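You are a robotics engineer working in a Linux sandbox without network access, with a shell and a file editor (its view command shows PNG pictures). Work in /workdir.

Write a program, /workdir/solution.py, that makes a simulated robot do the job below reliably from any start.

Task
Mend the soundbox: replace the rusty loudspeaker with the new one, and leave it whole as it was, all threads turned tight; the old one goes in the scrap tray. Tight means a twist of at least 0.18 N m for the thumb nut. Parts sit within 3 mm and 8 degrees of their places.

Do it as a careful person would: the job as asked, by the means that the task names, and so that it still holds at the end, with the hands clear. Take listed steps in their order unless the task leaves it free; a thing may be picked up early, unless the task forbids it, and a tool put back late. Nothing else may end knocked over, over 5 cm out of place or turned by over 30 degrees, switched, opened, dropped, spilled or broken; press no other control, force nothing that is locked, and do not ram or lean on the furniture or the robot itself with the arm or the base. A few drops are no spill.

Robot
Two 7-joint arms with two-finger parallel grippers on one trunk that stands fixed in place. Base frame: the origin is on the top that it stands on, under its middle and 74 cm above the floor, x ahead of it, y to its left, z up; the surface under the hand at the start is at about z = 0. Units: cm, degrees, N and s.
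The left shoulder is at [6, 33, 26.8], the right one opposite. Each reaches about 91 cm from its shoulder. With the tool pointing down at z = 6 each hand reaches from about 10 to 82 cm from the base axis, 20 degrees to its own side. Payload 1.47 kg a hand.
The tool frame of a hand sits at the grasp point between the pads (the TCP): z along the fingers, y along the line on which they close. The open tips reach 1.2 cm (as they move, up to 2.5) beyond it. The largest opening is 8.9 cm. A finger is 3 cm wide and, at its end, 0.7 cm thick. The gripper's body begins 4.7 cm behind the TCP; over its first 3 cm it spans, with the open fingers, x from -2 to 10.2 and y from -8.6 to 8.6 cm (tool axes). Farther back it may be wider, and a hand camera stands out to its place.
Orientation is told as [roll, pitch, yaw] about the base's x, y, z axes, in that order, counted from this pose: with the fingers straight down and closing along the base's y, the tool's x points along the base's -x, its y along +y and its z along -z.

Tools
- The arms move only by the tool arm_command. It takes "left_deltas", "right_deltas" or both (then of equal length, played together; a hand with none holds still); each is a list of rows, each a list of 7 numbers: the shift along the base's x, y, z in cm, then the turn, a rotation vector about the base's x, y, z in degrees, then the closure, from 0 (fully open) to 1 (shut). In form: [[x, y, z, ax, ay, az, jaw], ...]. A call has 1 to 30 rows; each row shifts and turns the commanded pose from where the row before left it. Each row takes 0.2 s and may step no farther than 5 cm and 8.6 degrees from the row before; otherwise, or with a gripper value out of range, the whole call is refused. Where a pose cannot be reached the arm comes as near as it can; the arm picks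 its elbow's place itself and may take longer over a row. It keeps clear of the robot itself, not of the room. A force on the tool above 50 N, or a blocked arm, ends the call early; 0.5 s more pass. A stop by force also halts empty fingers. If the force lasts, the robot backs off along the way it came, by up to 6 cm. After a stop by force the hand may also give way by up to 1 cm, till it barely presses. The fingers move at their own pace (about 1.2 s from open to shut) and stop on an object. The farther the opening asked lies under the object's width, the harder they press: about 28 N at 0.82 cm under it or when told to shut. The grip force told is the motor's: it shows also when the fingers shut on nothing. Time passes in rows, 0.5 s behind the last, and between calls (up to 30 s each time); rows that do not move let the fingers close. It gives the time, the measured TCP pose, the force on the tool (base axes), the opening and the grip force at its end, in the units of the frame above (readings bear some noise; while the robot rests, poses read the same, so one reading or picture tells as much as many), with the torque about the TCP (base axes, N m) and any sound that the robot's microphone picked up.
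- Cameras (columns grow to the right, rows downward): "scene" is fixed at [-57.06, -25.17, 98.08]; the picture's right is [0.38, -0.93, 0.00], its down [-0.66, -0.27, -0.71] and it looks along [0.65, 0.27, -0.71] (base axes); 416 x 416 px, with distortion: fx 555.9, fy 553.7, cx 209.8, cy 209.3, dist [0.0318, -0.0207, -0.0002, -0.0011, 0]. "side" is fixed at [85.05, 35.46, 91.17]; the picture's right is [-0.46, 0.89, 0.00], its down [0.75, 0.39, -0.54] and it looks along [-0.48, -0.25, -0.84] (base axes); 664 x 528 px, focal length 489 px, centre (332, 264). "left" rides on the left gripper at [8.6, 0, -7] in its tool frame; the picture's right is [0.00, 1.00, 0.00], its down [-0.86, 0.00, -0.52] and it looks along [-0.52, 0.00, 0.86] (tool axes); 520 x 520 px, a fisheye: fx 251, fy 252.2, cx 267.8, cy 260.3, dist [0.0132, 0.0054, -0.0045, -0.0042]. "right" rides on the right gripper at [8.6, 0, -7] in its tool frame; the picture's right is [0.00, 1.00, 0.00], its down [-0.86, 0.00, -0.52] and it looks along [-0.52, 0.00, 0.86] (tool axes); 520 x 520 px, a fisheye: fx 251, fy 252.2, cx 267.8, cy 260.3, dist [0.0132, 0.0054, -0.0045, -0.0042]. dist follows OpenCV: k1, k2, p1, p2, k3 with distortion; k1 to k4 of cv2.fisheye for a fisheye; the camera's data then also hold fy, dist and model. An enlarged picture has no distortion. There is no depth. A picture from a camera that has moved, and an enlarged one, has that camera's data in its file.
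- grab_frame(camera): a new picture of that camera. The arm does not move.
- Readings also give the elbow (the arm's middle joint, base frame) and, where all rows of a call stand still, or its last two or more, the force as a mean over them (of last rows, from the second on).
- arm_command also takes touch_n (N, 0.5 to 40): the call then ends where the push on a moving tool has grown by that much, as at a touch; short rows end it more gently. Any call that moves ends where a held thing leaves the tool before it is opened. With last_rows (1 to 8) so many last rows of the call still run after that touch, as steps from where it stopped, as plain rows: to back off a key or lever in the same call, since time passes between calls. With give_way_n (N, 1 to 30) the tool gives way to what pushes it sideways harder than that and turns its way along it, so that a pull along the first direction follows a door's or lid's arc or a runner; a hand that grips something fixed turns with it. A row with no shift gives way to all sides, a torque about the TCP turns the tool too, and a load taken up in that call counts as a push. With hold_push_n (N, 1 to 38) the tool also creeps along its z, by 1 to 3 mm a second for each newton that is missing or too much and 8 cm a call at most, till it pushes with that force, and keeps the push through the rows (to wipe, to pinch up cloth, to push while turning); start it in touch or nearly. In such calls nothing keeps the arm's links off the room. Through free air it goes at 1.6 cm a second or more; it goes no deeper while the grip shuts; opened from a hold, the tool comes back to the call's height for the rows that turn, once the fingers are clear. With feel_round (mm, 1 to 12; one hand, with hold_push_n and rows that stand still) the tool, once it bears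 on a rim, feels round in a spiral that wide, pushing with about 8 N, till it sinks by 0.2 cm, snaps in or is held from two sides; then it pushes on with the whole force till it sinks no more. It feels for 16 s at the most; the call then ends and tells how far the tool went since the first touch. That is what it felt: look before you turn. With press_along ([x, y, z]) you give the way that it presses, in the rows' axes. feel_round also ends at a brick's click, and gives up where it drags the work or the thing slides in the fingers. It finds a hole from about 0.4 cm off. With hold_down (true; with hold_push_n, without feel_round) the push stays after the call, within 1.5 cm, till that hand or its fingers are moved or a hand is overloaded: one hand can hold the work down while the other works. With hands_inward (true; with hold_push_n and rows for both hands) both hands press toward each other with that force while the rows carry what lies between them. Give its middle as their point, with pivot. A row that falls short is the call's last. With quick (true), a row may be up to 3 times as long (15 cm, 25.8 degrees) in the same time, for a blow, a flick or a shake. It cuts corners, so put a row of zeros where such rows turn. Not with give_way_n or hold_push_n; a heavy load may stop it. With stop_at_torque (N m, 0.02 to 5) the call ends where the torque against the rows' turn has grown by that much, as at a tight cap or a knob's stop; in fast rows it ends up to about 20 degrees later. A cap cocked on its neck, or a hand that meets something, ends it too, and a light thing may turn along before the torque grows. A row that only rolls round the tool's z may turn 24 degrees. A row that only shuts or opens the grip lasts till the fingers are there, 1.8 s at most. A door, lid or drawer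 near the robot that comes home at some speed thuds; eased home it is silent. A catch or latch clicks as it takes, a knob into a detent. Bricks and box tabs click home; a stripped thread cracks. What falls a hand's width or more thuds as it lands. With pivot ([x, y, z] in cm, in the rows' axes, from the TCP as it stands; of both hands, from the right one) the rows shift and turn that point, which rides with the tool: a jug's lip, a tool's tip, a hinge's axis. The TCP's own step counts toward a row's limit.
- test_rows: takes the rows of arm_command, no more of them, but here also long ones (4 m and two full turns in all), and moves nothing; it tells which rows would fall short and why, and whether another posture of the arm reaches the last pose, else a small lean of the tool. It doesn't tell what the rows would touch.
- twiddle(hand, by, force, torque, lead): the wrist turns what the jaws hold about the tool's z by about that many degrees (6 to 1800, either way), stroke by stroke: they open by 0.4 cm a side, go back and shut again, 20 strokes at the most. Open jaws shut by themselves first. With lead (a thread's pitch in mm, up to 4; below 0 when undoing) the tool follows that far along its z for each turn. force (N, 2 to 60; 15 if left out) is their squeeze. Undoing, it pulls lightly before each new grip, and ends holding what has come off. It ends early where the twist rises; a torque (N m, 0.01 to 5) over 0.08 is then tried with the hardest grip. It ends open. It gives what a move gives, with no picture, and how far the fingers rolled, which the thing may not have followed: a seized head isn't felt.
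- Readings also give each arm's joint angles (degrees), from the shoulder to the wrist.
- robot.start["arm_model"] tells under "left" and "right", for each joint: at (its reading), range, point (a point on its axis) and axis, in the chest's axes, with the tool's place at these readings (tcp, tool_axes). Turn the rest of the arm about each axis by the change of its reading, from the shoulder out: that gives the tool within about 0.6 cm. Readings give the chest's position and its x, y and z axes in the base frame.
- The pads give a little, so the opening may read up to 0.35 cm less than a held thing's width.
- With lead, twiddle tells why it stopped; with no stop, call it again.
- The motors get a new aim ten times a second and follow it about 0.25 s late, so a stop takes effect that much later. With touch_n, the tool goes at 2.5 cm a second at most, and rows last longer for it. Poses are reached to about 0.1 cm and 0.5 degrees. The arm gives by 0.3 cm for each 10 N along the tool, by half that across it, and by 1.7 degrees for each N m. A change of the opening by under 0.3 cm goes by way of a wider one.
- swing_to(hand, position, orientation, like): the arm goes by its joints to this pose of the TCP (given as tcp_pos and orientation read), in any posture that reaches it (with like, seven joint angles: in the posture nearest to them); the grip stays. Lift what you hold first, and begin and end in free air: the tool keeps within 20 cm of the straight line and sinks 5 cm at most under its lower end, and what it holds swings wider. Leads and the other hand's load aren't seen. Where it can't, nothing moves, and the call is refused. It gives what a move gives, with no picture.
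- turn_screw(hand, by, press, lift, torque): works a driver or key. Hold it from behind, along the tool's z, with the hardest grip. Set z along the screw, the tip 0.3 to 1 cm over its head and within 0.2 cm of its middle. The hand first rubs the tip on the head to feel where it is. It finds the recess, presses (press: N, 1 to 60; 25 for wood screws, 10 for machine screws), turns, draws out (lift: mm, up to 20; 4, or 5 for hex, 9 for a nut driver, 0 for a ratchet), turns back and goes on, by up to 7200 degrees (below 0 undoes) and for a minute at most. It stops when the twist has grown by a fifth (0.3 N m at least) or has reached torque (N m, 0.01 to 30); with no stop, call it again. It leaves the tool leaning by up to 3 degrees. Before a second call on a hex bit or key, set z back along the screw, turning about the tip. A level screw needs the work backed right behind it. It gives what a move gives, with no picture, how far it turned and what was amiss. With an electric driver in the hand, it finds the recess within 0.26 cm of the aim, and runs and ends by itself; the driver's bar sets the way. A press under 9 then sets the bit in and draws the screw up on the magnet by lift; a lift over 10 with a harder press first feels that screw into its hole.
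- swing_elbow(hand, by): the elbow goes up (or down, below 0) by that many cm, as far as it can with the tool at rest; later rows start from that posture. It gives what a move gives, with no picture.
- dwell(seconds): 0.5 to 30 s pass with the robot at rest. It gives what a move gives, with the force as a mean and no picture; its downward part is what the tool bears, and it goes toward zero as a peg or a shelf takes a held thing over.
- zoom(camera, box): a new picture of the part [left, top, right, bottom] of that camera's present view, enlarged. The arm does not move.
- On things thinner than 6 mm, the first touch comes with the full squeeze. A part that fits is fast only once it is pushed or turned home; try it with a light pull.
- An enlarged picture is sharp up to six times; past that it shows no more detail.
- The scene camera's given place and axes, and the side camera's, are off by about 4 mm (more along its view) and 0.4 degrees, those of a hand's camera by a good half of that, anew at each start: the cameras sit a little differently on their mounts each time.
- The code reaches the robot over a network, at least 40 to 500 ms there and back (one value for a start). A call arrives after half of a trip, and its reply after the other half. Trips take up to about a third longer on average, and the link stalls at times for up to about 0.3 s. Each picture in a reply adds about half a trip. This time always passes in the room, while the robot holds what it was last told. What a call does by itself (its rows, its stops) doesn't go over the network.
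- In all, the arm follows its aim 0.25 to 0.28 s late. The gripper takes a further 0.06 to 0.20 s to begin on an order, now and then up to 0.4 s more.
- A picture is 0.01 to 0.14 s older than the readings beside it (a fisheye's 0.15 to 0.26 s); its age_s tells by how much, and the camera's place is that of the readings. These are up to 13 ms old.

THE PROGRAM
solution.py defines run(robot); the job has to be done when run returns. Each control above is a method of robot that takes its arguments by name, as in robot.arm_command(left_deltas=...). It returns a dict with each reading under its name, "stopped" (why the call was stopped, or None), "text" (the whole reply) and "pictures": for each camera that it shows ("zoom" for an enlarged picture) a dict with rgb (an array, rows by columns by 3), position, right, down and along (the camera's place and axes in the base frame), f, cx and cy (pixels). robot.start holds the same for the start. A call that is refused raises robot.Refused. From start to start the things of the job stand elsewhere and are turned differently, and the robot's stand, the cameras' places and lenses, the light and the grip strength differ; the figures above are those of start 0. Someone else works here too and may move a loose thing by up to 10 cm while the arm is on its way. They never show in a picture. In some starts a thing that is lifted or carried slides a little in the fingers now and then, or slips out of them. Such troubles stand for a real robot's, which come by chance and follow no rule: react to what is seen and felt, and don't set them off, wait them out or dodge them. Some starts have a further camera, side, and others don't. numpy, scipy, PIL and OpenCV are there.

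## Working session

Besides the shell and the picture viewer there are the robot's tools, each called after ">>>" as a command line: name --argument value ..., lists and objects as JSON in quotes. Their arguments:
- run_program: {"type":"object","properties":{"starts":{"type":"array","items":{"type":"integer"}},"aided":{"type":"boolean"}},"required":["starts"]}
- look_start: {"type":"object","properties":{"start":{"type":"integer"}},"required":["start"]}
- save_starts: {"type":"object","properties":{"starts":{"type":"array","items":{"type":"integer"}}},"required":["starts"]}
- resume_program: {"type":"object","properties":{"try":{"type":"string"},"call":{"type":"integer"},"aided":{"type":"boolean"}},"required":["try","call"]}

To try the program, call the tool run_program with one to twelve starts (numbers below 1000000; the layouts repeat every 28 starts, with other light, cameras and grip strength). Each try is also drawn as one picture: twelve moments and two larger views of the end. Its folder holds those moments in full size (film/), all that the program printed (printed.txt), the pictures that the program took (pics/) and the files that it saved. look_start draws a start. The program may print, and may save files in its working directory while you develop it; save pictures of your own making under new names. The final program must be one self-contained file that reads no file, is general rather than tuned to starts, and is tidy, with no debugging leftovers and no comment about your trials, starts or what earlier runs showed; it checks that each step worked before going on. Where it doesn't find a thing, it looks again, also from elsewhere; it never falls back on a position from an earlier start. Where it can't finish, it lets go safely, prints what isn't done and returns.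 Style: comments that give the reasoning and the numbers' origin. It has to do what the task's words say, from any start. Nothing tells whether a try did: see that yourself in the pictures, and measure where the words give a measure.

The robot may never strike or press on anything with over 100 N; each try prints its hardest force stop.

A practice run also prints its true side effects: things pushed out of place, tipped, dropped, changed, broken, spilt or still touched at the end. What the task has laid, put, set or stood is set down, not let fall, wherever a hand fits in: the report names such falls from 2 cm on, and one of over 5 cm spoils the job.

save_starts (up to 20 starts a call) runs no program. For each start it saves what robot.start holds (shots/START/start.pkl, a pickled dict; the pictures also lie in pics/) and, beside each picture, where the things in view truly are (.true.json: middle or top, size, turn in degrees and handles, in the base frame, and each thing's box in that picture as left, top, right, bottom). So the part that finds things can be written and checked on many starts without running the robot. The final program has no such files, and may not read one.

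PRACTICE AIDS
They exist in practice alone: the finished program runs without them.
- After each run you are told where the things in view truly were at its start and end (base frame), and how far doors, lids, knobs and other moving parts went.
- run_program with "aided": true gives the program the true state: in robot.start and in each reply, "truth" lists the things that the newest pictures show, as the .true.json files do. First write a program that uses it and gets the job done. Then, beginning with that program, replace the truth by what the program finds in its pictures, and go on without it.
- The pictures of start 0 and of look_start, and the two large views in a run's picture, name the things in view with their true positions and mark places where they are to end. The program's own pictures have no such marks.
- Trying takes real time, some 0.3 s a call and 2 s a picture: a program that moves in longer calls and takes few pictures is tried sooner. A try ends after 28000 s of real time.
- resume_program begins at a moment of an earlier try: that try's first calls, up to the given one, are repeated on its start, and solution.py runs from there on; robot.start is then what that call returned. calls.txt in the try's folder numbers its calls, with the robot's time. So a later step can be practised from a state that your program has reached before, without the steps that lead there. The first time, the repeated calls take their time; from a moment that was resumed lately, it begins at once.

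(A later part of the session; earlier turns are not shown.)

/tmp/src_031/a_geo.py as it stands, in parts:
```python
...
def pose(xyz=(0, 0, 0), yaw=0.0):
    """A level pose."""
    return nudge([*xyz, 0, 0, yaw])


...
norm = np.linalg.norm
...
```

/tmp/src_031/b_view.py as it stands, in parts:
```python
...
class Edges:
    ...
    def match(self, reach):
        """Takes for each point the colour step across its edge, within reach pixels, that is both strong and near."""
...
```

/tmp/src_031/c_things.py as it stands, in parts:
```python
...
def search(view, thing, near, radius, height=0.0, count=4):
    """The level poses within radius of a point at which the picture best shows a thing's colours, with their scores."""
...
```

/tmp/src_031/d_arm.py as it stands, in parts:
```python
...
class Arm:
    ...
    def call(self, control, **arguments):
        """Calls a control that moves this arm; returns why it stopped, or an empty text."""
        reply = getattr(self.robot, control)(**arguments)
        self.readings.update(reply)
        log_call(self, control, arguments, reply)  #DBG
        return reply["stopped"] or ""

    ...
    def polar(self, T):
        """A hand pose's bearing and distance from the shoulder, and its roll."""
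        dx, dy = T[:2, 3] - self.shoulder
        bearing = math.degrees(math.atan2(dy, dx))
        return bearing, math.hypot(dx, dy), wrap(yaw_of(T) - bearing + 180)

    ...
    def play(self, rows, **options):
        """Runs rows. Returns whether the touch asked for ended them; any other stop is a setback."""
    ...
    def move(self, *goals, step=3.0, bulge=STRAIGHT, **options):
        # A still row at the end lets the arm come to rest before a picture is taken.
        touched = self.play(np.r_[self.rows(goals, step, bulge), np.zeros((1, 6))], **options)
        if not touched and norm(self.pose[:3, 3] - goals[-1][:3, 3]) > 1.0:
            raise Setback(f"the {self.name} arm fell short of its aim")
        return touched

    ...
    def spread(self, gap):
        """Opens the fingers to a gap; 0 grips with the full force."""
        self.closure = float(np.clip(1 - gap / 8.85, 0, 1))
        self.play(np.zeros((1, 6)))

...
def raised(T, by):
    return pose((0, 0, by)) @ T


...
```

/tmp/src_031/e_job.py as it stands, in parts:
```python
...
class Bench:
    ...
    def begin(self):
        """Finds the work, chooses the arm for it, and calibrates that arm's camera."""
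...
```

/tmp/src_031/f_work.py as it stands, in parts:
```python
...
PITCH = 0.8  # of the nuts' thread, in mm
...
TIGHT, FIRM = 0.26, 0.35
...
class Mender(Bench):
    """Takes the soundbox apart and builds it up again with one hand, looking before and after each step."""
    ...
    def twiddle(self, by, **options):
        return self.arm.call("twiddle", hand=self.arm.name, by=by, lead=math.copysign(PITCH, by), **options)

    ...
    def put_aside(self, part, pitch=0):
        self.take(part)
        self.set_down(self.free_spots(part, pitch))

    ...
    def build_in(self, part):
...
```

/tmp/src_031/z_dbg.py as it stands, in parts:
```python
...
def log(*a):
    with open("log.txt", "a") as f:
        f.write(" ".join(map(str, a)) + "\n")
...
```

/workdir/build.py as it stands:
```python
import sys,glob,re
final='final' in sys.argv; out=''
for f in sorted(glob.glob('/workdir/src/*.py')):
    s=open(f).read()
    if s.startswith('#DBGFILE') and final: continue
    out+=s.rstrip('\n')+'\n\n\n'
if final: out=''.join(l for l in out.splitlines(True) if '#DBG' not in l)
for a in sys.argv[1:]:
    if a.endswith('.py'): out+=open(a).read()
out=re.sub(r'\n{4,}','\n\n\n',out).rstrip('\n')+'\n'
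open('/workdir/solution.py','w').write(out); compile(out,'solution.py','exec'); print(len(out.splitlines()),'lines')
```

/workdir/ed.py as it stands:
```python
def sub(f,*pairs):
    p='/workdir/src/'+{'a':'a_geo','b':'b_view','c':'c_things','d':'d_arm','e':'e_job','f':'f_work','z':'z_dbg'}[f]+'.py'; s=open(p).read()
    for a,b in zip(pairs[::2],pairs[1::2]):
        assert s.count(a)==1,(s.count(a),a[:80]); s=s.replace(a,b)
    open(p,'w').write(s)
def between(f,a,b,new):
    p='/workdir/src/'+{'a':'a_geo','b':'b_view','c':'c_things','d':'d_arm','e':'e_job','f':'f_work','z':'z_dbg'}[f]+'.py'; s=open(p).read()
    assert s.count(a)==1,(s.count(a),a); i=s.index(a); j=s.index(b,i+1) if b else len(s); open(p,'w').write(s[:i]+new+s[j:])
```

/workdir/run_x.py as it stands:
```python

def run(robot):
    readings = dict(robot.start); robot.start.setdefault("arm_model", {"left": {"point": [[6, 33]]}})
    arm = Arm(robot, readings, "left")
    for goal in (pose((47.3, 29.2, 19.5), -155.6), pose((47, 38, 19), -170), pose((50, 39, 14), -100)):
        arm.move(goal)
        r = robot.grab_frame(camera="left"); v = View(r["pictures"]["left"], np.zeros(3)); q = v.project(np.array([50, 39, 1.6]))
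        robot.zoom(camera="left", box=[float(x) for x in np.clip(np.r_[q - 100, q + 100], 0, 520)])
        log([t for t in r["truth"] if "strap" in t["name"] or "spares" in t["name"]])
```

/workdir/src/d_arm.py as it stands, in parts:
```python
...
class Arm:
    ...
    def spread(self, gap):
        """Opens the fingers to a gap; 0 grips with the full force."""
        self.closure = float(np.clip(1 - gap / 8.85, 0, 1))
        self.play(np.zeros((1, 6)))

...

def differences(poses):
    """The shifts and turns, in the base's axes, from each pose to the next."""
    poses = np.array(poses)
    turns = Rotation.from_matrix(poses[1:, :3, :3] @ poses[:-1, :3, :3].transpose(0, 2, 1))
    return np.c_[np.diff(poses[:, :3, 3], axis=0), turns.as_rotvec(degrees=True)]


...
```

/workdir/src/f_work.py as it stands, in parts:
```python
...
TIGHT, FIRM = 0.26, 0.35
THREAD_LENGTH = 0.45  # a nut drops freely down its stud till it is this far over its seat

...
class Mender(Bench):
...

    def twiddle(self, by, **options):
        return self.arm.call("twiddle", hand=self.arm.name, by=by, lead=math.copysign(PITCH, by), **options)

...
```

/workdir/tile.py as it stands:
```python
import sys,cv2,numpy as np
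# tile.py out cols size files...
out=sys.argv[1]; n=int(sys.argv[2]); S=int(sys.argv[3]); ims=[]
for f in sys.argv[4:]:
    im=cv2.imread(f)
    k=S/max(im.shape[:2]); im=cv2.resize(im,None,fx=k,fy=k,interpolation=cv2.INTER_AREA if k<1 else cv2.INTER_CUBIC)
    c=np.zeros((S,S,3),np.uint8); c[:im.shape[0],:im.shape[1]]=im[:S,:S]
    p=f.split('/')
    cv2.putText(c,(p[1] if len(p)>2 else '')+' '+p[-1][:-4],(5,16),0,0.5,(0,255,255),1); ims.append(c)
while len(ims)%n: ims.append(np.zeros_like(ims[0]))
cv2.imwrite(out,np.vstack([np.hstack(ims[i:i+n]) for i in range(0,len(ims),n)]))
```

>>> resume_program --try "031_start72" --call 219 --aided true

```text
start 72: the program ran to its end; ended at 913 s after 9 calls; force stops 0; side effects: none; picture: runs/032_start72/film.png
truly, at the start (base frame, cm): speaker panel middle [42.1, 7.2, 4.5], turned -135.0 degrees; new loudspeaker middle [58.5, 31.0, 1.6], turned 40.0 degrees; rear cover middle [42.1, 7.2, 5.7], turned -135.0 degrees; thumb nut middle [46.2, 11.4, 8.0], turned -135.0 degrees; thumb nut middle [38.0, 3.0, 8.0], turned -135.0 degrees; pod scrap top [21.3, -7.4, 0.4], turned -144.0 degrees; leaflet middle [56.0, -5.9, 13.3], turned -133.0 degrees; spares board middle [42.4, 33.3, 0.8], turned -107.0 degrees; scrap tray middle [21.3, -7.4, 1.5], turned -144.0 degrees
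truly, at the end (base frame, cm): speaker panel middle [42.0, 7.2, 4.5], turned -135.0 degrees; new loudspeaker middle [41.9, 7.2, 4.4], turned -135.0 degrees; clamp strap middle [50.0, 39.0, 1.6], turned 172.0 degrees; rear cover middle [30.0, 42.1, 2.9], turned -129.0 degrees; thumb nut middle [28.1, 22.0, 0.8], turned -28.0 degrees; thumb nut middle [22.1, 13.8, 0.8], turned -127.0 degrees; rusty loudspeaker middle [21.3, -7.5, 2.0], turned 36.0 degrees; pod scrap top [21.3, -7.4, 0.4], turned -144.0 degrees; spares board middle [42.4, 33.3, 0.8], turned -107.0 degrees
```

```bash
cd /workdir; grep -v " arm " runs/032_start72/log.txt | head -1 | cut -c1-600; ls runs/032_start72/pics | tr '\n' ' '; python3 tile.py v/a.png 3 500 $(ls runs/032_start72/pics/*zoom*.png | tail -3)
```

```text
[{'name': 'clamp strap', 'centre': [50.0, 39.0, 1.6], 'size': [13.4, 1.8, 1.1], 'yaw': 172.0, 'tilt': 91, 'foot_top_z': [0.0, 3.2]}, {'name': 'spares board', 'centre': [42.4, 33.3, 0.8], 'size': [17.0, 9.0, 1.6], 'yaw': -107.0, 'tilt': 0, 'foot_top_z': [0.0, 1.6]}]
246_left.json 246_left.png 247_zoom.json 247_zoom.png 249_left.json 249_left.png 250_zoom.json 250_zoom.png 252_left.json 252_left.png 253_zoom.json 253_zoom.png 
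```

View /workdir/v/a.png

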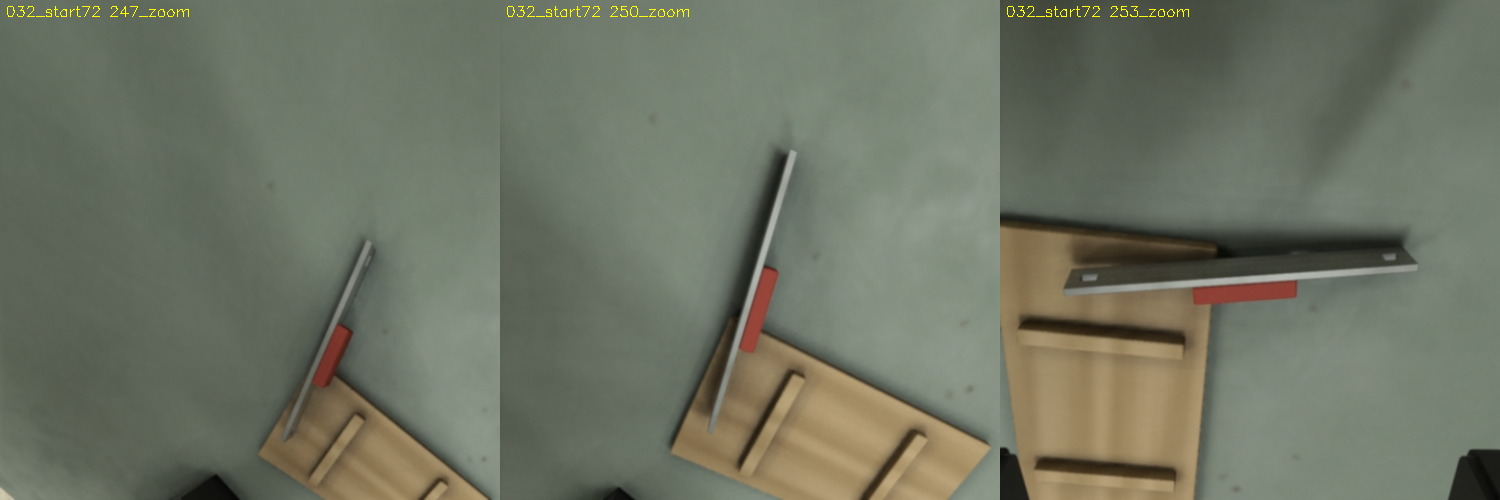

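```bash
cd /workdir; grep -h "^DROP " runs/02[34]_*/log.txt | cut -c1-110; echo; for s in 70 71 75; do grep -A8 -m1 "SETBACK.*left the tool" runs/031_start$s/log.txt | grep "fit" | head -1; done; for d in 017_start11 017_start15 025_start46 025_start49; do grep -A8 "SETBACK.*left the tool" runs/$d/log.txt | grep "fit" | head -1; done
```

```text
DROP nut from 12 v 3 panel [4.77 -3.13] [([27.1, 18.1, 8.4], 48)]
DROP nut from 10 v 0 panel [17.28 21.85] [([27.9, 44.2, 0.8], 0)]
DROP strap from 10 v 0 panel [0.05 -0.05] [([21.7, 16.9, 6.5], 0)]
DROP loudspeaker from 3 v 0 panel [0.02 -0.11] [([21.7, 16.9, 4.4], 0)]
DROP strap from 11 v 0 panel [-0.05 0.10] [([21.7, 17.0, 6.5], 0)]
DROP cover from 11 v 0 panel [0.06 0.02] [([21.7, 17.0, 5.8], 0)]
DROP nut from 12 v 6 panel [0.13 13.55] [([8.5, -8.2, 1.2], 157)]
DROP cover from 5 v 0 panel [-0.12 -0.02] [([36.9, 16.8, 5.8], 0)]
DROP loudspeaker from 3 v 0 panel [-0.15 -0.01] [([36.8, 16.8, 4.4], 0)]
DROP nut from 9 v 1 panel [5.83 0.03] [([36.9, 22.3, 9.3], 35)]
DROP nut from 9 v 0 panel [-5.93 0.02] [([39.3, 13.8, 8.0], 180)]
DROP nut from 9 v 0 panel [-5.36 -0.03] [([35.6, 13.7, 8.0], 0)]

   fit 62  rear cover [35.24 53.97 0.01] yaw 95.8 tilt 0.2 edges 1.00 col 0.98
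   fit 12  thumb nut [37.01 20.24 7.67] yaw 10.4 tilt 1.0 edges 0.88 col 0.87
   fit 53  clamp strap [60.01 30.42 -0.16] yaw 174.1 tilt 1.6 edges 0.92 col 0.97
   fit 28  rear cover [-8.23 13.92 0.25] yaw 58.0 tilt 5.8 edges 0.52 col 0.88
   fit 60  rear cover [31.98 45.83 -0.03] yaw 173.7 tilt 0.2 edges 1.00 col 0.98
   fit 52  clamp strap [6.11 14.15 -0.19] yaw 152.0 tilt 1.6 edges 0.93 col 0.97
   fit 37  rusty loudspeaker [36.86 16.75 2.82] yaw 91.5 tilt 0.1 edges 0.96 col 0.70
```

```bash
cd /workdir; grep -B14 -A8 -m1 "SETBACK" runs/031_start67/log.txt | cut -c1-260 | grep -v "^[0-9]* l arm 1  "
```

```text
   WALL -9.9
304 l arm 12 {'touch_n': 10} [18.27 19.27 19.02] [-0.3, -0.2, -166.1] F [0.5, 0.3, 0.2] gap 4.22 e -16 j 26 36  
   fit 17  panel [22.16 20.22 0.00] yaw 14.4 tilt 0.2 edges 0.98 col 0.86
   WALL -11.0
307 l arm 3 {'touch_n': 10} [16.52 18.85 16.99] [0.1, -0.1, -165.5] F [-0.3, 0.0, 1.1] gap 4.22 e -17 j 29 40  
   fit 18  thumb nut [16.40 18.76 7.22] yaw 29.3 tilt 0.2 edges 0.93 col 0.92
311 l arm 10 {'touch_n': 5} [16.49 18.74 12.59] [0.1, -0.1, -165.5] F [-0.1, 0.5, 0.2] gap 4.38 e -16 j 34 41  
   fit 19  thumb nut [16.42 18.75 7.27] yaw 29.3 tilt 0.1 edges 0.93 col 0.97
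316 l arm 12 {'touch_n': 5} [16.44 18.70 10.04] [0.0, 0.3, -166.0] F [0.5, -0.7, 0.4] gap 4.38 e 23 j -56 110  
317 l arm 2  [16.45 18.70 10.05] [0.0, 0.3, -165.4] F [-0.6, 0.2, -0.7] gap 4.38 e 23 j -56 111  
376 l twi 0 {'by': -1800} [16.80 16.18 11.57] [-2.5, -4.3, -67.3] F [1.0, 0.6, -11.6] gap 2.39 e -15 j 37 137 the arm was blocked; the commanded pose is now the measured one ['fingers rolled: -489.0', 'strokes: 6']
395 l twi 0 {'by': -1800} [17.07 14.84 11.45] [2.4, 3.6, 112.5] F [0.4, 0.4, 0.2] gap 0.03 e 0 j 1 -15 the grip shut on nothing ['fingers rolled: 0.0', 'strokes: 0']
397 l twi 0 {'by': -1800} [17.07 14.84 11.45] [2.4, 3.6, 112.5] F [0.4, -0.7, -0.6] gap 0.03 e 0 j 1 -15 the jaws are shut, and hold nothing ['fingers rolled: 0.0', 'strokes: 0']
SETBACK the thumb nut did not come off
398 l arm 2  [17.07 14.81 14.01] [2.3, 3.9, 112.5] F [0.1, 0.4, 0.3] gap 4.0 e 0 j 1 -14  
399 l arm 2  [17.09 14.90 18.90] [2.3, 3.8, 112.5] F [0.6, -0.9, -0.9] gap 4.42 e 0 j 1 -14  
   WALL -9.9
403 l arm 13 {'touch_n': 10} [18.29 19.12 19.08] [0.1, -0.3, -165.8] F [0.2, 0.0, 0.1] gap 4.42 e -10 j 16 47  
   fit 20  panel [22.42 19.28 -0.01] yaw 15.9 tilt 0.0 edges 0.04 col 0.55
   fit 21  panel [21.98 17.05 -0.02] yaw 28.6 tilt 0.1 edges 0.90 col 0.84
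   WALL -6.7
406 l arm 4 {'touch_n': 10} [18.43 15.17 18.93] [0.2, 0.1, -151.4] F [-0.2, 1.0, 0.3] gap 4.42 e -13 j 25 62  
```

```bash
cd /workdir; cat > twi.py <<'EOF'
import sys,glob,re,numpy as np
for d in sorted(sum((glob.glob(f'runs/{r}*') for r in sys.argv[1:]),[]),key=lambda d:int(d.split('start')[1])%28):
    prev=None;out=[];was=False
    for l in open(d+'/log.txt'):
        m=re.match(r"\d+ ([lr]) (\w+) \d+ (\{.*?\})? ?\[(.*?)\] \[(.*?)\] F \[(.*?)\] gap \S+ (?:e (\S+) )?j (\S+) (\S+) (.*)",l)
        if not m: continue
        p=np.array(m[4].split(),float); cur=(p,m[7],m[8],m[9])
        if m[2]=='twi':
            r=np.hypot(p[0]-6,p[1]-(33 if m[1]=='l' else -33)); k=re.search(r"rolled: (\S+)', 'strokes: (\d+)",l)
            if not was: out.append(f"\n  r{r:.0f} e{prev[1]} j{prev[2]},{prev[3]}:")
            if k and abs(float(k[1]))>150: out.append(f"{float(k[1]):.0f}/{k[2]}>e{m[7]},{m[9]}"+(f" D{np.linalg.norm(p[:2]-prev[0][:2]):.1f}" if np.linalg.norm(p[:2]-prev[0][:2])>.25 else ''))
        was=m[2]=='twi'; prev=cur
    print(d[5:],*out)
EOF
python3 twi.py 031_start61 031_start67 031_start70 031_start75 031_start76 031_start74 031_start66 031_start79
```

```text
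031_start61 
  r26 e-5 j21,39: -870/6>e-14,171 -900/6>e-16,169 -624/6>e-5,32 -160/2>e-18,170 
  r20 e-14 j38,51: -880/6>e-9,38 -930/6>e-11,65 -720/5>e-11,66 -191/3>e-12,75 
  r26 e-5 j18,40: 1150/7>e12,-176 900/6>e14,-175 183/4>e3,-47 
  r20 e-11 j31,56: 1180/7>e14,-175 805/7>e5,-98
031_start66 
  r32 e0 j-2,-39: -930/6>e-6,157 -900/6>e-6,156 -360/3>e-6,156 
  r41 e0 j10,-29: -900/6>e0,150 -900/6>e0,151 -623/6>e0,-6 -160/2>e0,154 
  r32 e27 j-74,9: 1070/7>e18,-176 890/6>e13,-175 267/5>e4,-66 
  r41 e0 j-4,-29: 1020/7>e0,-151 900/6>e1,-150 234/4>e0,-50
031_start67 
  r25 e-9 j30,23: -880/6>e-16,168 -900/6>e-17,169 -720/5>e-18,167 
  r20 e23 j-56,111: -489/6>e-15,137 D2.5 
  r22 e-12 j36,65: -920/6>e-13,82 -910/6>e-14,91 -181/3>e-14,93 
  r25 e-4 j13,51: 1160/7>e13,-175 900/6>e13,-176 183/4>e2,-43 
  r22 e-14 j38,62: 1190/7>e14,-175 900/6>e14,-176
031_start70 
  r24 e-9 j30,33: -860/6>e-16,160 -900/6>e-16,162 -540/4>e-16,162 
  r19 e-11 j30,61: -880/6>e-9,42 -900/6>e-10,42 -530/4>e-9,34 
  r24 e-3 j10,47: 1160/7>e17,-175 890/6>e12,-176 
  r18 e-14 j36,57: 1190/7>e19,-175 D0.8 900/6>e19,-176 162/3>e14,-138
031_start74 
  r30 e3 j19,-29: -900/6>e-11,-176 -900/6>e-11,-176 -540/4>e-13,-172 
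  r20 e4 j11,-40: -890/6>e-15,-175 -900/6>e-15,-175 -540/4>e-17,-172 
  r30 e6 j30,-34: 1120/7>e17,166 900/6>e16,168 219/4>e5,2 
  r20 e0 j0,-33: 1030/7>e12,76 880/6>e11,59 241/4>e4,-9
031_start75 
  r25 e-7 j25,44: -860/6>e-16,167 -900/6>e-15,168 -622/6>e-5,29 -424/8>e-5,33 -161/3>e-19,168 
  r21 e-15 j41,59: -880/6>e-10,46 -740/5>e-12,65 -730/5>e-13,74 
  r25 e-8 j27,42: 1160/7>e14,-175 900/6>e15,-176 189/4>e3,-46 
  r21 e-4 j12,-101: 1010/7>e13,-176 900/6>e14,-175 310/5>e5,-109
031_start76 
  r29 e5 j25,-29: -900/6>e-9,-175 -730/5>e-15,-176 -720/5>e-17,-172 
  r18 e-10 j-27,-8: -850/6>e-12,-136 -880/6>e-7,-125 -540/4>e-7,-125 
  r29 e7 j30,-31: 1120/7>e19,169 900/6>e18,171 
  r18 e-9 j-25,-9: 171/7>e10,135 
  r18 e-11 j-28,-7: -290/3>e-16,-109 
  r17 e-14 j-34,-7: 318/10>e-15,176 385/9>e-13,175 359/9>e-10,176 322/9>e-6,175 276/8>e11,60 D2.2 
  r19 e-7 j-19,-13: 610/6>e7,57 D0.4
031_start79 
  r42 e1 j29,58: -810/6>e0,147 -900/6>e0,147 -622/6>e0,-12 -160/2>e0,148 
  r37 e-1 j18,70: -810/6>e-2,159 -900/6>e-2,158 -540/4>e-2,157 
  r42 e0 j26,58: 1110/7>e1,-152 900/6>e1,-153 246/4>e0,9 
  r37 e-2 j31,69: 1130/7>e-1,-157 900/6>e0,-157
```

```bash
cd /workdir
cat > /tmp/e1.py <<'EOF'
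from ed import *
between('f','    def twiddle(self','    # ----','''    def stroke(self, by, **options):
        """Turns the nut between the fingers by one stroke; returns why that ended.

        Left to itself the wrist would roll on to its end, where the elbow swings out and the camera meets the arm's
        base. So the open fingers first go back, by whole flats of the nut, till the stroke lies about the roll 0.
        """
        arm = self.arm
        arm.closure = closure_for(self.nuts[0].width + 1.2)
        flats = round((by / 2 - arm.polar(arm.pose)[2]) / 30)
        arm.play(np.r_[np.zeros((1, 6)), np.tile([0, 0, 0, 0, 0, math.copysign(7.5, flats)], (4 * abs(flats), 1))])
        return arm.call("twiddle", hand=arm.name, by=by, lead=math.copysign(PITCH, by), **options)

    def undo_nut(self):
        for _ in range(STROKES):
            stopped = self.stroke(-STROKE)
            if stopped:
                return "come off" in stopped
        return False

    def tighten_nut(self):
        """Runs the nut down, nips it up, and makes sure that it then stands against the torque instead of turning on."""
        nipped = False
        for _ in range(STROKES):
            stopped = self.stroke(STROKE, torque=TIGHT)
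            if "rose to the torque" in stopped:
                if nipped and self.readings["fingers rolled"] < 30:
                    return True
                self.stroke(STROKE, torque=FIRM)
                nipped = True
            elif stopped:
                break
        return False

''')
sub('f','THREAD_LENGTH = 0.45','STROKE, STROKES = 90, 36  # nine turns at the most; the thread has between six and seven\nTHREAD_LENGTH = 0.45')
sub('d','float(np.clip(1 - gap / 8.85, 0, 1))','closure_for(gap)','def differences(','''def closure_for(gap):
    return float(np.clip(1 - gap / 8.85, 0, 1))


def differences(''')
EOF
python3 - <<'EOF'
import sys; sys.path.insert(0,'/workdir'); exec(open('/tmp/e1.py').read())
EOF
cat > run_x.py <<'EOF'

def run(robot):
    m = Mender(robot); m.begin(); nut = min(m.nuts, key=lambda n: norm(n.pose[:2, 3] - m.arm.shoulder))
    try:
        m.put_aside(nut); m.build_in(nut)
    except Setback as e: print(e)
EOF
python3 build.py run_x.py; grep -h " twi " runs/031_start79/log.txt | head -3 | cut -c1-250
```

```text
1561 lines
122 l twi 0 {'by': -1800} [42.52 11.68 10.22] [-0.4, 0.0, -63.6] F [0.6, -0.2, 0.8] gap 3.87 e 0 j 16 147  ['fingers rolled: -810.0', 'strokes: 6']
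196 l twi 0 {'by': -1800} [42.50 11.69 10.44] [0.3, -0.7, -63.3] F [0.0, -0.5, -0.4] gap 3.87 e 0 j 13 147  ['fingers rolled: -900.0', 'strokes: 6']
266 l twi 0 {'by': -1800} [42.56 11.70 10.57] [0.3, 0.9, 138.3] F [0.1, 1.3, -1.3] gap 3.92 e 0 j 16 -12  ['fingers rolled: -622.0', 'strokes: 6']
```

>>> run_program --starts '[67,76]' --aided true

```text
start 67: the program ran to its end; ended at 471 s after 114 calls; force stops 0; side effects: none; picture: runs/033_start67/film.png
truly, at the start (base frame, cm): speaker panel middle [22.2, 20.2, 4.5], turned -166.0 degrees; new loudspeaker middle [46.2, 43.4, 3.2], turned -171.0 degrees; rear cover middle [22.2, 20.2, 5.7], turned -166.0 degrees; thumb nut middle [27.9, 21.6, 8.0], turned -166.0 degrees; thumb nut middle [16.5, 18.7, 8.0], turned -166.0 degrees; pod scrap top [10.1, -10.0, 0.4], turned -137.0 degrees; leaflet middle [50.6, 6.6, 13.3], turned -131.0 degrees; spares board middle [42.7, 42.1, 0.8], turned -146.0 degrees
truly, at the end (base frame, cm): speaker panel middle [22.1, 20.2, 4.5], turned -166.0 degrees; new loudspeaker middle [46.2, 43.4, 3.2], turned -171.0 degrees; rear cover middle [22.2, 20.1, 5.8], turned -166.0 degrees; thumb nut middle [27.9, 21.6, 8.0], turned -166.0 degrees; thumb nut middle [16.4, 18.7, 8.5], turned -173.0 degrees; pod scrap top [10.1, -10.0, 0.4], turned -137.0 degrees; scrap tray middle [10.1, -10.0, 1.5], turned -137.0 degrees; leaflet middle [50.6, 6.6, 13.3], turned -131.0 degrees; spares board middle [42.7, 42.1, 0.8], turned -146.0 degrees
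the thumb nut did not come off

start 76: the program ran to its end; ended at 462 s after 110 calls; force stops 0; side effects: none; picture: runs/033_start76/film.png
truly, at the start (base frame, cm): speaker panel middle [15.4, -11.9, 4.5], turned -94.0 degrees; new loudspeaker middle [15.7, 19.6, 2.5], turned -169.0 degrees; rear cover middle [15.4, -11.9, 5.7], turned -94.0 degrees; thumb nut middle [15.8, -6.0, 8.0], turned -94.0 degrees; thumb nut middle [15.0, -17.8, 8.0], turned -94.0 degrees; pod scrap top [22.0, -47.4, 0.4], turned -60.0 degrees; leaflet middle [39.5, -3.7, 13.3], turned -84.0 degrees; scrap tray middle [22.0, -47.4, 1.5], turned -60.0 degrees
truly, at the end (base frame, cm): speaker panel middle [15.3, -11.9, 4.5], turned -94.0 degrees; new loudspeaker middle [15.7, 19.6, 2.5], turned -169.0 degrees; rear cover middle [15.3, -12.0, 5.8], turned -94.0 degrees; thumb nut middle [15.7, -6.1, 8.0], turned -94.0 degrees; thumb nut middle [14.8, -17.8, 8.5], turned -86.0 degrees; pod scrap top [22.0, -47.4, 0.4], turned -60.0 degrees; leaflet middle [39.5, -3.7, 13.3], turned -84.0 degrees; scrap tray middle [22.0, -47.4, 1.5], turned -60.0 degrees; spares board middle [11.9, 12.6, 0.8], turned -104.0 degrees
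the thumb nut did not come off
```

```bash
cd /workdir; for s in 67 76; do grep -B1 " twi " runs/033_start$s/log.txt | grep -v "^--" | cut -c1-175 | awk 'NR<=6 || NR>68 || (NR>=49&&NR<=54)'; echo; done;  grep -h " twi " runs/031_start79/log.txt | sed -n 4,5p | cut -c1-250
```

```text
78 l arm 17  [16.42 18.71 10.03] [-0.1, -0.1, 73.9] F [0.3, -0.4, 0.0] gap 3.8 e 26 j -62 -3  
85 l twi 0 {'by': -90} [16.44 18.75 10.01] [0.1, -0.1, 164.2] F [-0.3, 0.1, 0.5] gap 3.7 e 10 j -28 57  ['fingers rolled: -90.0', 'strokes: 2']
89 l arm 13  [16.49 18.74 10.04] [0.0, 0.1, 74.1] F [0.3, 0.4, 0.4] gap 3.79 e 18 j -45 -20  
96 l twi 0 {'by': -90} [16.43 18.76 10.04] [0.1, 0.0, 164.1] F [0.2, 0.5, 0.3] gap 3.71 e 10 j -27 57  ['fingers rolled: -90.0', 'strokes: 2']
100 l arm 13  [16.41 18.72 10.05] [0.1, 0.3, 74.0] F [0.3, -0.3, -0.8] gap 3.8 e 18 j -45 -20  
108 l twi 0 {'by': -90} [16.48 18.74 10.06] [0.1, 0.2, 164.1] F [-0.8, 0.6, -0.9] gap 3.73 e 9 j -25 55  ['fingers rolled: -90.0', 'strokes: 2']
342 l arm 13  [16.34 18.79 10.60] [0.0, 0.2, 74.1] F [-0.2, 0.4, 0.2] gap 3.73 e 15 j -37 -26  
350 l twi 0 {'by': -90} [16.45 18.74 10.64] [0.1, 0.3, 164.3] F [0.3, 0.6, 0.1] gap 3.73 e 6 j -16 49  ['fingers rolled: -90.0', 'strokes: 2']
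353 l arm 13  [16.48 18.76 10.66] [-0.1, 0.2, 74.1] F [0.8, -0.5, 0.2] gap 3.73 e 14 j -35 -27  
361 l twi 0 {'by': -90} [16.50 18.75 10.71] [-0.1, 0.1, 164.1] F [-0.4, 1.1, -0.2] gap 3.73 e 5 j -14 48  ['fingers rolled: -90.0', 'strokes: 2']
364 l arm 13  [16.56 18.77 10.68] [-0.2, 0.1, 74.0] F [0.2, 0.6, -0.5] gap 3.73 e 14 j -34 -28  
372 l twi 0 {'by': -90} [16.39 18.80 10.73] [0.0, 0.0, 164.3] F [-0.1, -0.4, -0.1] gap 3.73 e 6 j -15 48  ['fingers rolled: -90.0', 'strokes: 2']
452 l arm 13  [16.47 18.69 10.96] [0.1, 0.2, 73.9] F [0.1, -0.9, 0.1] gap 3.73 e 2 j -6 -48  
460 l twi 0 {'by': -90} [16.41 18.69 10.94] [0.0, 0.0, 164.1] F [-0.4, -0.1, -0.4] gap 3.73 e -7 j 17 26  ['fingers rolled: -90.0', 'strokes: 2']
463 l arm 13  [16.47 18.68 10.93] [0.3, -0.1, 73.9] F [-0.4, 0.0, -1.4] gap 3.73 e 2 j -4 -50  
471 l twi 0 {'by': -90} [16.45 18.71 10.99] [-0.2, -0.1, 163.9] F [0.1, 0.7, -0.6] gap 3.73 e -7 j 18 25  ['fingers rolled: -90.0', 'strokes: 2']

54 r arm 9  [14.96 -17.86 9.96] [0.2, 0.2, -153.9] F [-1.2, 0.5, 0.9] gap 3.8 e -20 j -48 69  
62 r twi 0 {'by': -90} [14.98 -17.85 10.01] [0.4, -0.1, -64.0] F [0.7, 0.0, -0.2] gap 3.8 e -15 j -39 -29  ['fingers rolled: -90.0', 'strokes: 2']
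66 r arm 13  [14.99 -17.86 10.01] [0.3, -0.1, -154.0] F [0.3, -0.4, -0.2] gap 3.8 e -9 j -25 51  
74 r twi 0 {'by': -90} [15.00 -17.83 10.11] [0.0, -0.3, -63.8] F [0.1, -0.2, -0.6] gap 3.8 e -10 j -28 -37  ['fingers rolled: -90.0', 'strokes: 2']
77 r arm 13  [14.96 -17.79 10.06] [-0.1, -0.3, -154.3] F [-0.2, 0.4, -0.2] gap 3.8 e -9 j -25 51  
85 r twi 0 {'by': -90} [14.95 -17.82 10.08] [-0.2, 0.0, -64.1] F [0.9, -0.1, -0.2] gap 3.8 e -15 j -39 -29  ['fingers rolled: -90.0', 'strokes: 2']
329 r arm 13  [14.84 -17.81 10.70] [0.1, 0.1, -154.2] F [0.4, 0.1, -0.5] gap 3.72 e -6 j -17 47  
337 r twi 0 {'by': -90} [14.86 -17.75 10.78] [0.2, -0.2, -63.9] F [-0.3, -0.3, 0.5] gap 3.72 e -8 j -22 -40  ['fingers rolled: -90.0', 'strokes: 2']
340 r arm 13  [14.88 -17.80 10.72] [0.3, -0.2, -153.9] F [-0.1, 0.8, 0.4] gap 3.72 e -3 j -7 39  
348 r twi 0 {'by': -90} [14.89 -17.79 10.75] [0.0, -0.2, -64.1] F [0.6, -0.4, 0.5] gap 3.72 e -6 j -16 -44  ['fingers rolled: -90.0', 'strokes: 2']
352 r arm 13  [14.92 -17.80 10.79] [-0.2, -0.3, -154.1] F [0.4, -0.1, 0.9] gap 3.72 e -4 j -9 40  
360 r twi 0 {'by': -90} [14.86 -17.78 10.79] [-0.2, 0.2, -64.0] F [0.9, 0.2, 0.9] gap 3.72 e -7 j -18 -44  ['fingers rolled: -90.0', 'strokes: 2']
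442 r arm 13  [14.82 -17.80 10.86] [-0.3, -0.1, -154.2] F [0.2, -0.5, -0.1] gap 3.72 e 9 j 24 16  
450 r twi 0 {'by': -90} [14.85 -17.81 10.85] [0.0, 0.2, -63.9] F [0.2, -0.2, 0.3] gap 3.72 e 5 j 13 -66  ['fingers rolled: -90.0', 'strokes: 2']
454 r arm 13  [14.87 -17.77 10.90] [0.2, 0.2, -154.3] F [-1.0, -0.3, 0.5] gap 3.72 e 10 j 26 16  
462 r twi 0 {'by': -90} [14.83 -17.77 10.90] [0.1, 0.1, -64.0] F [0.7, -0.2, 0.5] gap 3.72 e 4 j 10 -63  ['fingers rolled: -90.0', 'strokes: 2']

275 l twi 0 {'by': -1800} [42.42 11.80 11.14] [0.0, -1.1, -61.7] F [-0.7, 0.1, -0.5] gap 2.43 e 0 j 13 148 it has come off its thread and is still held ['fingers rolled: -160.0', 'strokes: 2']
387 l twi 0 {'by': -1800} [31.95 6.34 10.28] [0.5, 0.0, -62.7] F [0.0, -0.4, 0.0] gap 3.89 e -2 j 33 159  ['fingers rolled: -810.0', 'strokes: 6']
```

```bash
cd /workdir; cat > /tmp/e1.py <<'EOF'
from ed import *
between('f','    def undo_nut(self','    def tighten_nut','''    def undo_nut(self):
        """Unscrews the nut, with a light pull after each turn: while it is on its thread, the box's weight holds it back."""
        arm = self.arm
        for _ in range(TURNS):
            if any(self.stroke(-STROKE) for _ in range(360 // STROKE)):
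                break
            arm.spread(0)
            start = arm.pose
            if not arm.move(raised(start, 0.6), step=0.08, touch_n=2):
                return True
            arm.move(start, step=0.1)
        return False

''')
sub('f','STROKE, STROKES = 90, 36  # nine turns at the most; the thread has between six and seven','STROKE = 90\nTURNS = 9  # at the most; the thread has between six and seven',
'for _ in range(STROKES):','for _ in range(TURNS * 360 // STROKE):')
EOF
python3 - <<'EOF'
import sys; sys.path.insert(0,'/workdir'); exec(open('/tmp/e1.py').read())
EOF
python3 build.py run_x.py
```

```text
1568 lines
```

>>> run_program --starts '[67,76]' --aided true

```text
start 67: the program ran to its end; ended at 884 s after 267 calls; force stops 0; side effects: none; picture: runs/034_start67/film.png
truly, at the start (base frame, cm): speaker panel middle [22.2, 20.2, 4.5], turned -166.0 degrees; new loudspeaker middle [46.2, 43.4, 3.2], turned -171.0 degrees; rear cover middle [22.2, 20.2, 5.7], turned -166.0 degrees; thumb nut middle [27.9, 21.6, 8.0], turned -166.0 degrees; thumb nut middle [16.5, 18.7, 8.0], turned -166.0 degrees; pod scrap top [10.1, -10.0, 0.4], turned -137.0 degrees; leaflet middle [50.6, 6.6, 13.3], turned -131.0 degrees; spares board middle [42.7, 42.1, 0.8], turned -146.0 degrees
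truly, at the end (base frame, cm): speaker panel middle [22.1, 20.2, 4.5], turned -166.0 degrees; new loudspeaker middle [46.2, 43.4, 3.2], turned -171.0 degrees; rear cover middle [22.1, 20.2, 5.7], turned -167.0 degrees; thumb nut middle [27.8, 21.6, 8.0], turned -166.0 degrees; thumb nut middle [16.4, 18.8, 8.0], turned 87.0 degrees; pod scrap top [10.1, -10.0, 0.4], turned -137.0 degrees; leaflet middle [50.6, 6.6, 13.3], turned -131.0 degrees; scrap tray middle [10.1, -10.0, 1.5], turned -137.0 degrees; spares board middle [42.7, 42.1, 0.8], turned -146.0 degrees

start 76: the program ran to its end; ended at 826 s after 277 calls; force stops 0; side effects: none; picture: runs/034_start76/film.png
truly, at the start (base frame, cm): speaker panel middle [15.4, -11.9, 4.5], turned -94.0 degrees; new loudspeaker middle [15.7, 19.6, 2.5], turned -169.0 degrees; rear cover middle [15.4, -11.9, 5.7], turned -94.0 degrees; thumb nut middle [15.8, -6.0, 8.0], turned -94.0 degrees; thumb nut middle [15.0, -17.8, 8.0], turned -94.0 degrees; pod scrap top [22.0, -47.4, 0.4], turned -60.0 degrees; leaflet middle [39.5, -3.7, 13.3], turned -84.0 degrees; scrap tray middle [22.0, -47.4, 1.5], turned -60.0 degrees
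truly, at the end (base frame, cm): speaker panel middle [15.3, -12.0, 4.5], turned -94.0 degrees; new loudspeaker middle [15.7, 19.6, 2.5], turned -169.0 degrees; rear cover middle [15.3, -12.0, 5.7], turned -95.0 degrees; thumb nut middle [15.7, -6.1, 8.0], turned -94.0 degrees; thumb nut middle [14.8, -17.9, 8.0], turned 104.0 degrees; pod scrap top [22.0, -47.4, 0.4], turned -60.0 degrees; leaflet middle [39.5, -3.7, 13.3], turned -84.0 degrees; spares board middle [11.9, 12.6, 0.8], turned -104.0 degrees; scrap tray middle [22.0, -47.4, 1.5], turned -60.0 degrees
```

```bash
cd /workdir; ls; wc -l src/*.py
```

```text
alltruth.py
build.py
cal1.py
cal2.py
col1.py
dev.py
ed.py
explib.py
fd2.py
fd3.py
fitdims.py
fits.py
ls_truth.py
mont.py
nutdim.py
nutfit.py
ortho.py
pics
replay.py
run_begin.py
run_drop.py
run_nut.py
run_x.py
runs
rv.py
shots
solution.py
src
start0
summ.py
t_hub.py
t_search.py
t_spots.py
tile.py
twi.py
v
  178 src/a_geo.py
  169 src/b_view.py
  167 src/c_things.py
  220 src/d_arm.py
  305 src/e_job.py
  483 src/f_work.py
   32 src/z_dbg.py
 1554 total
```

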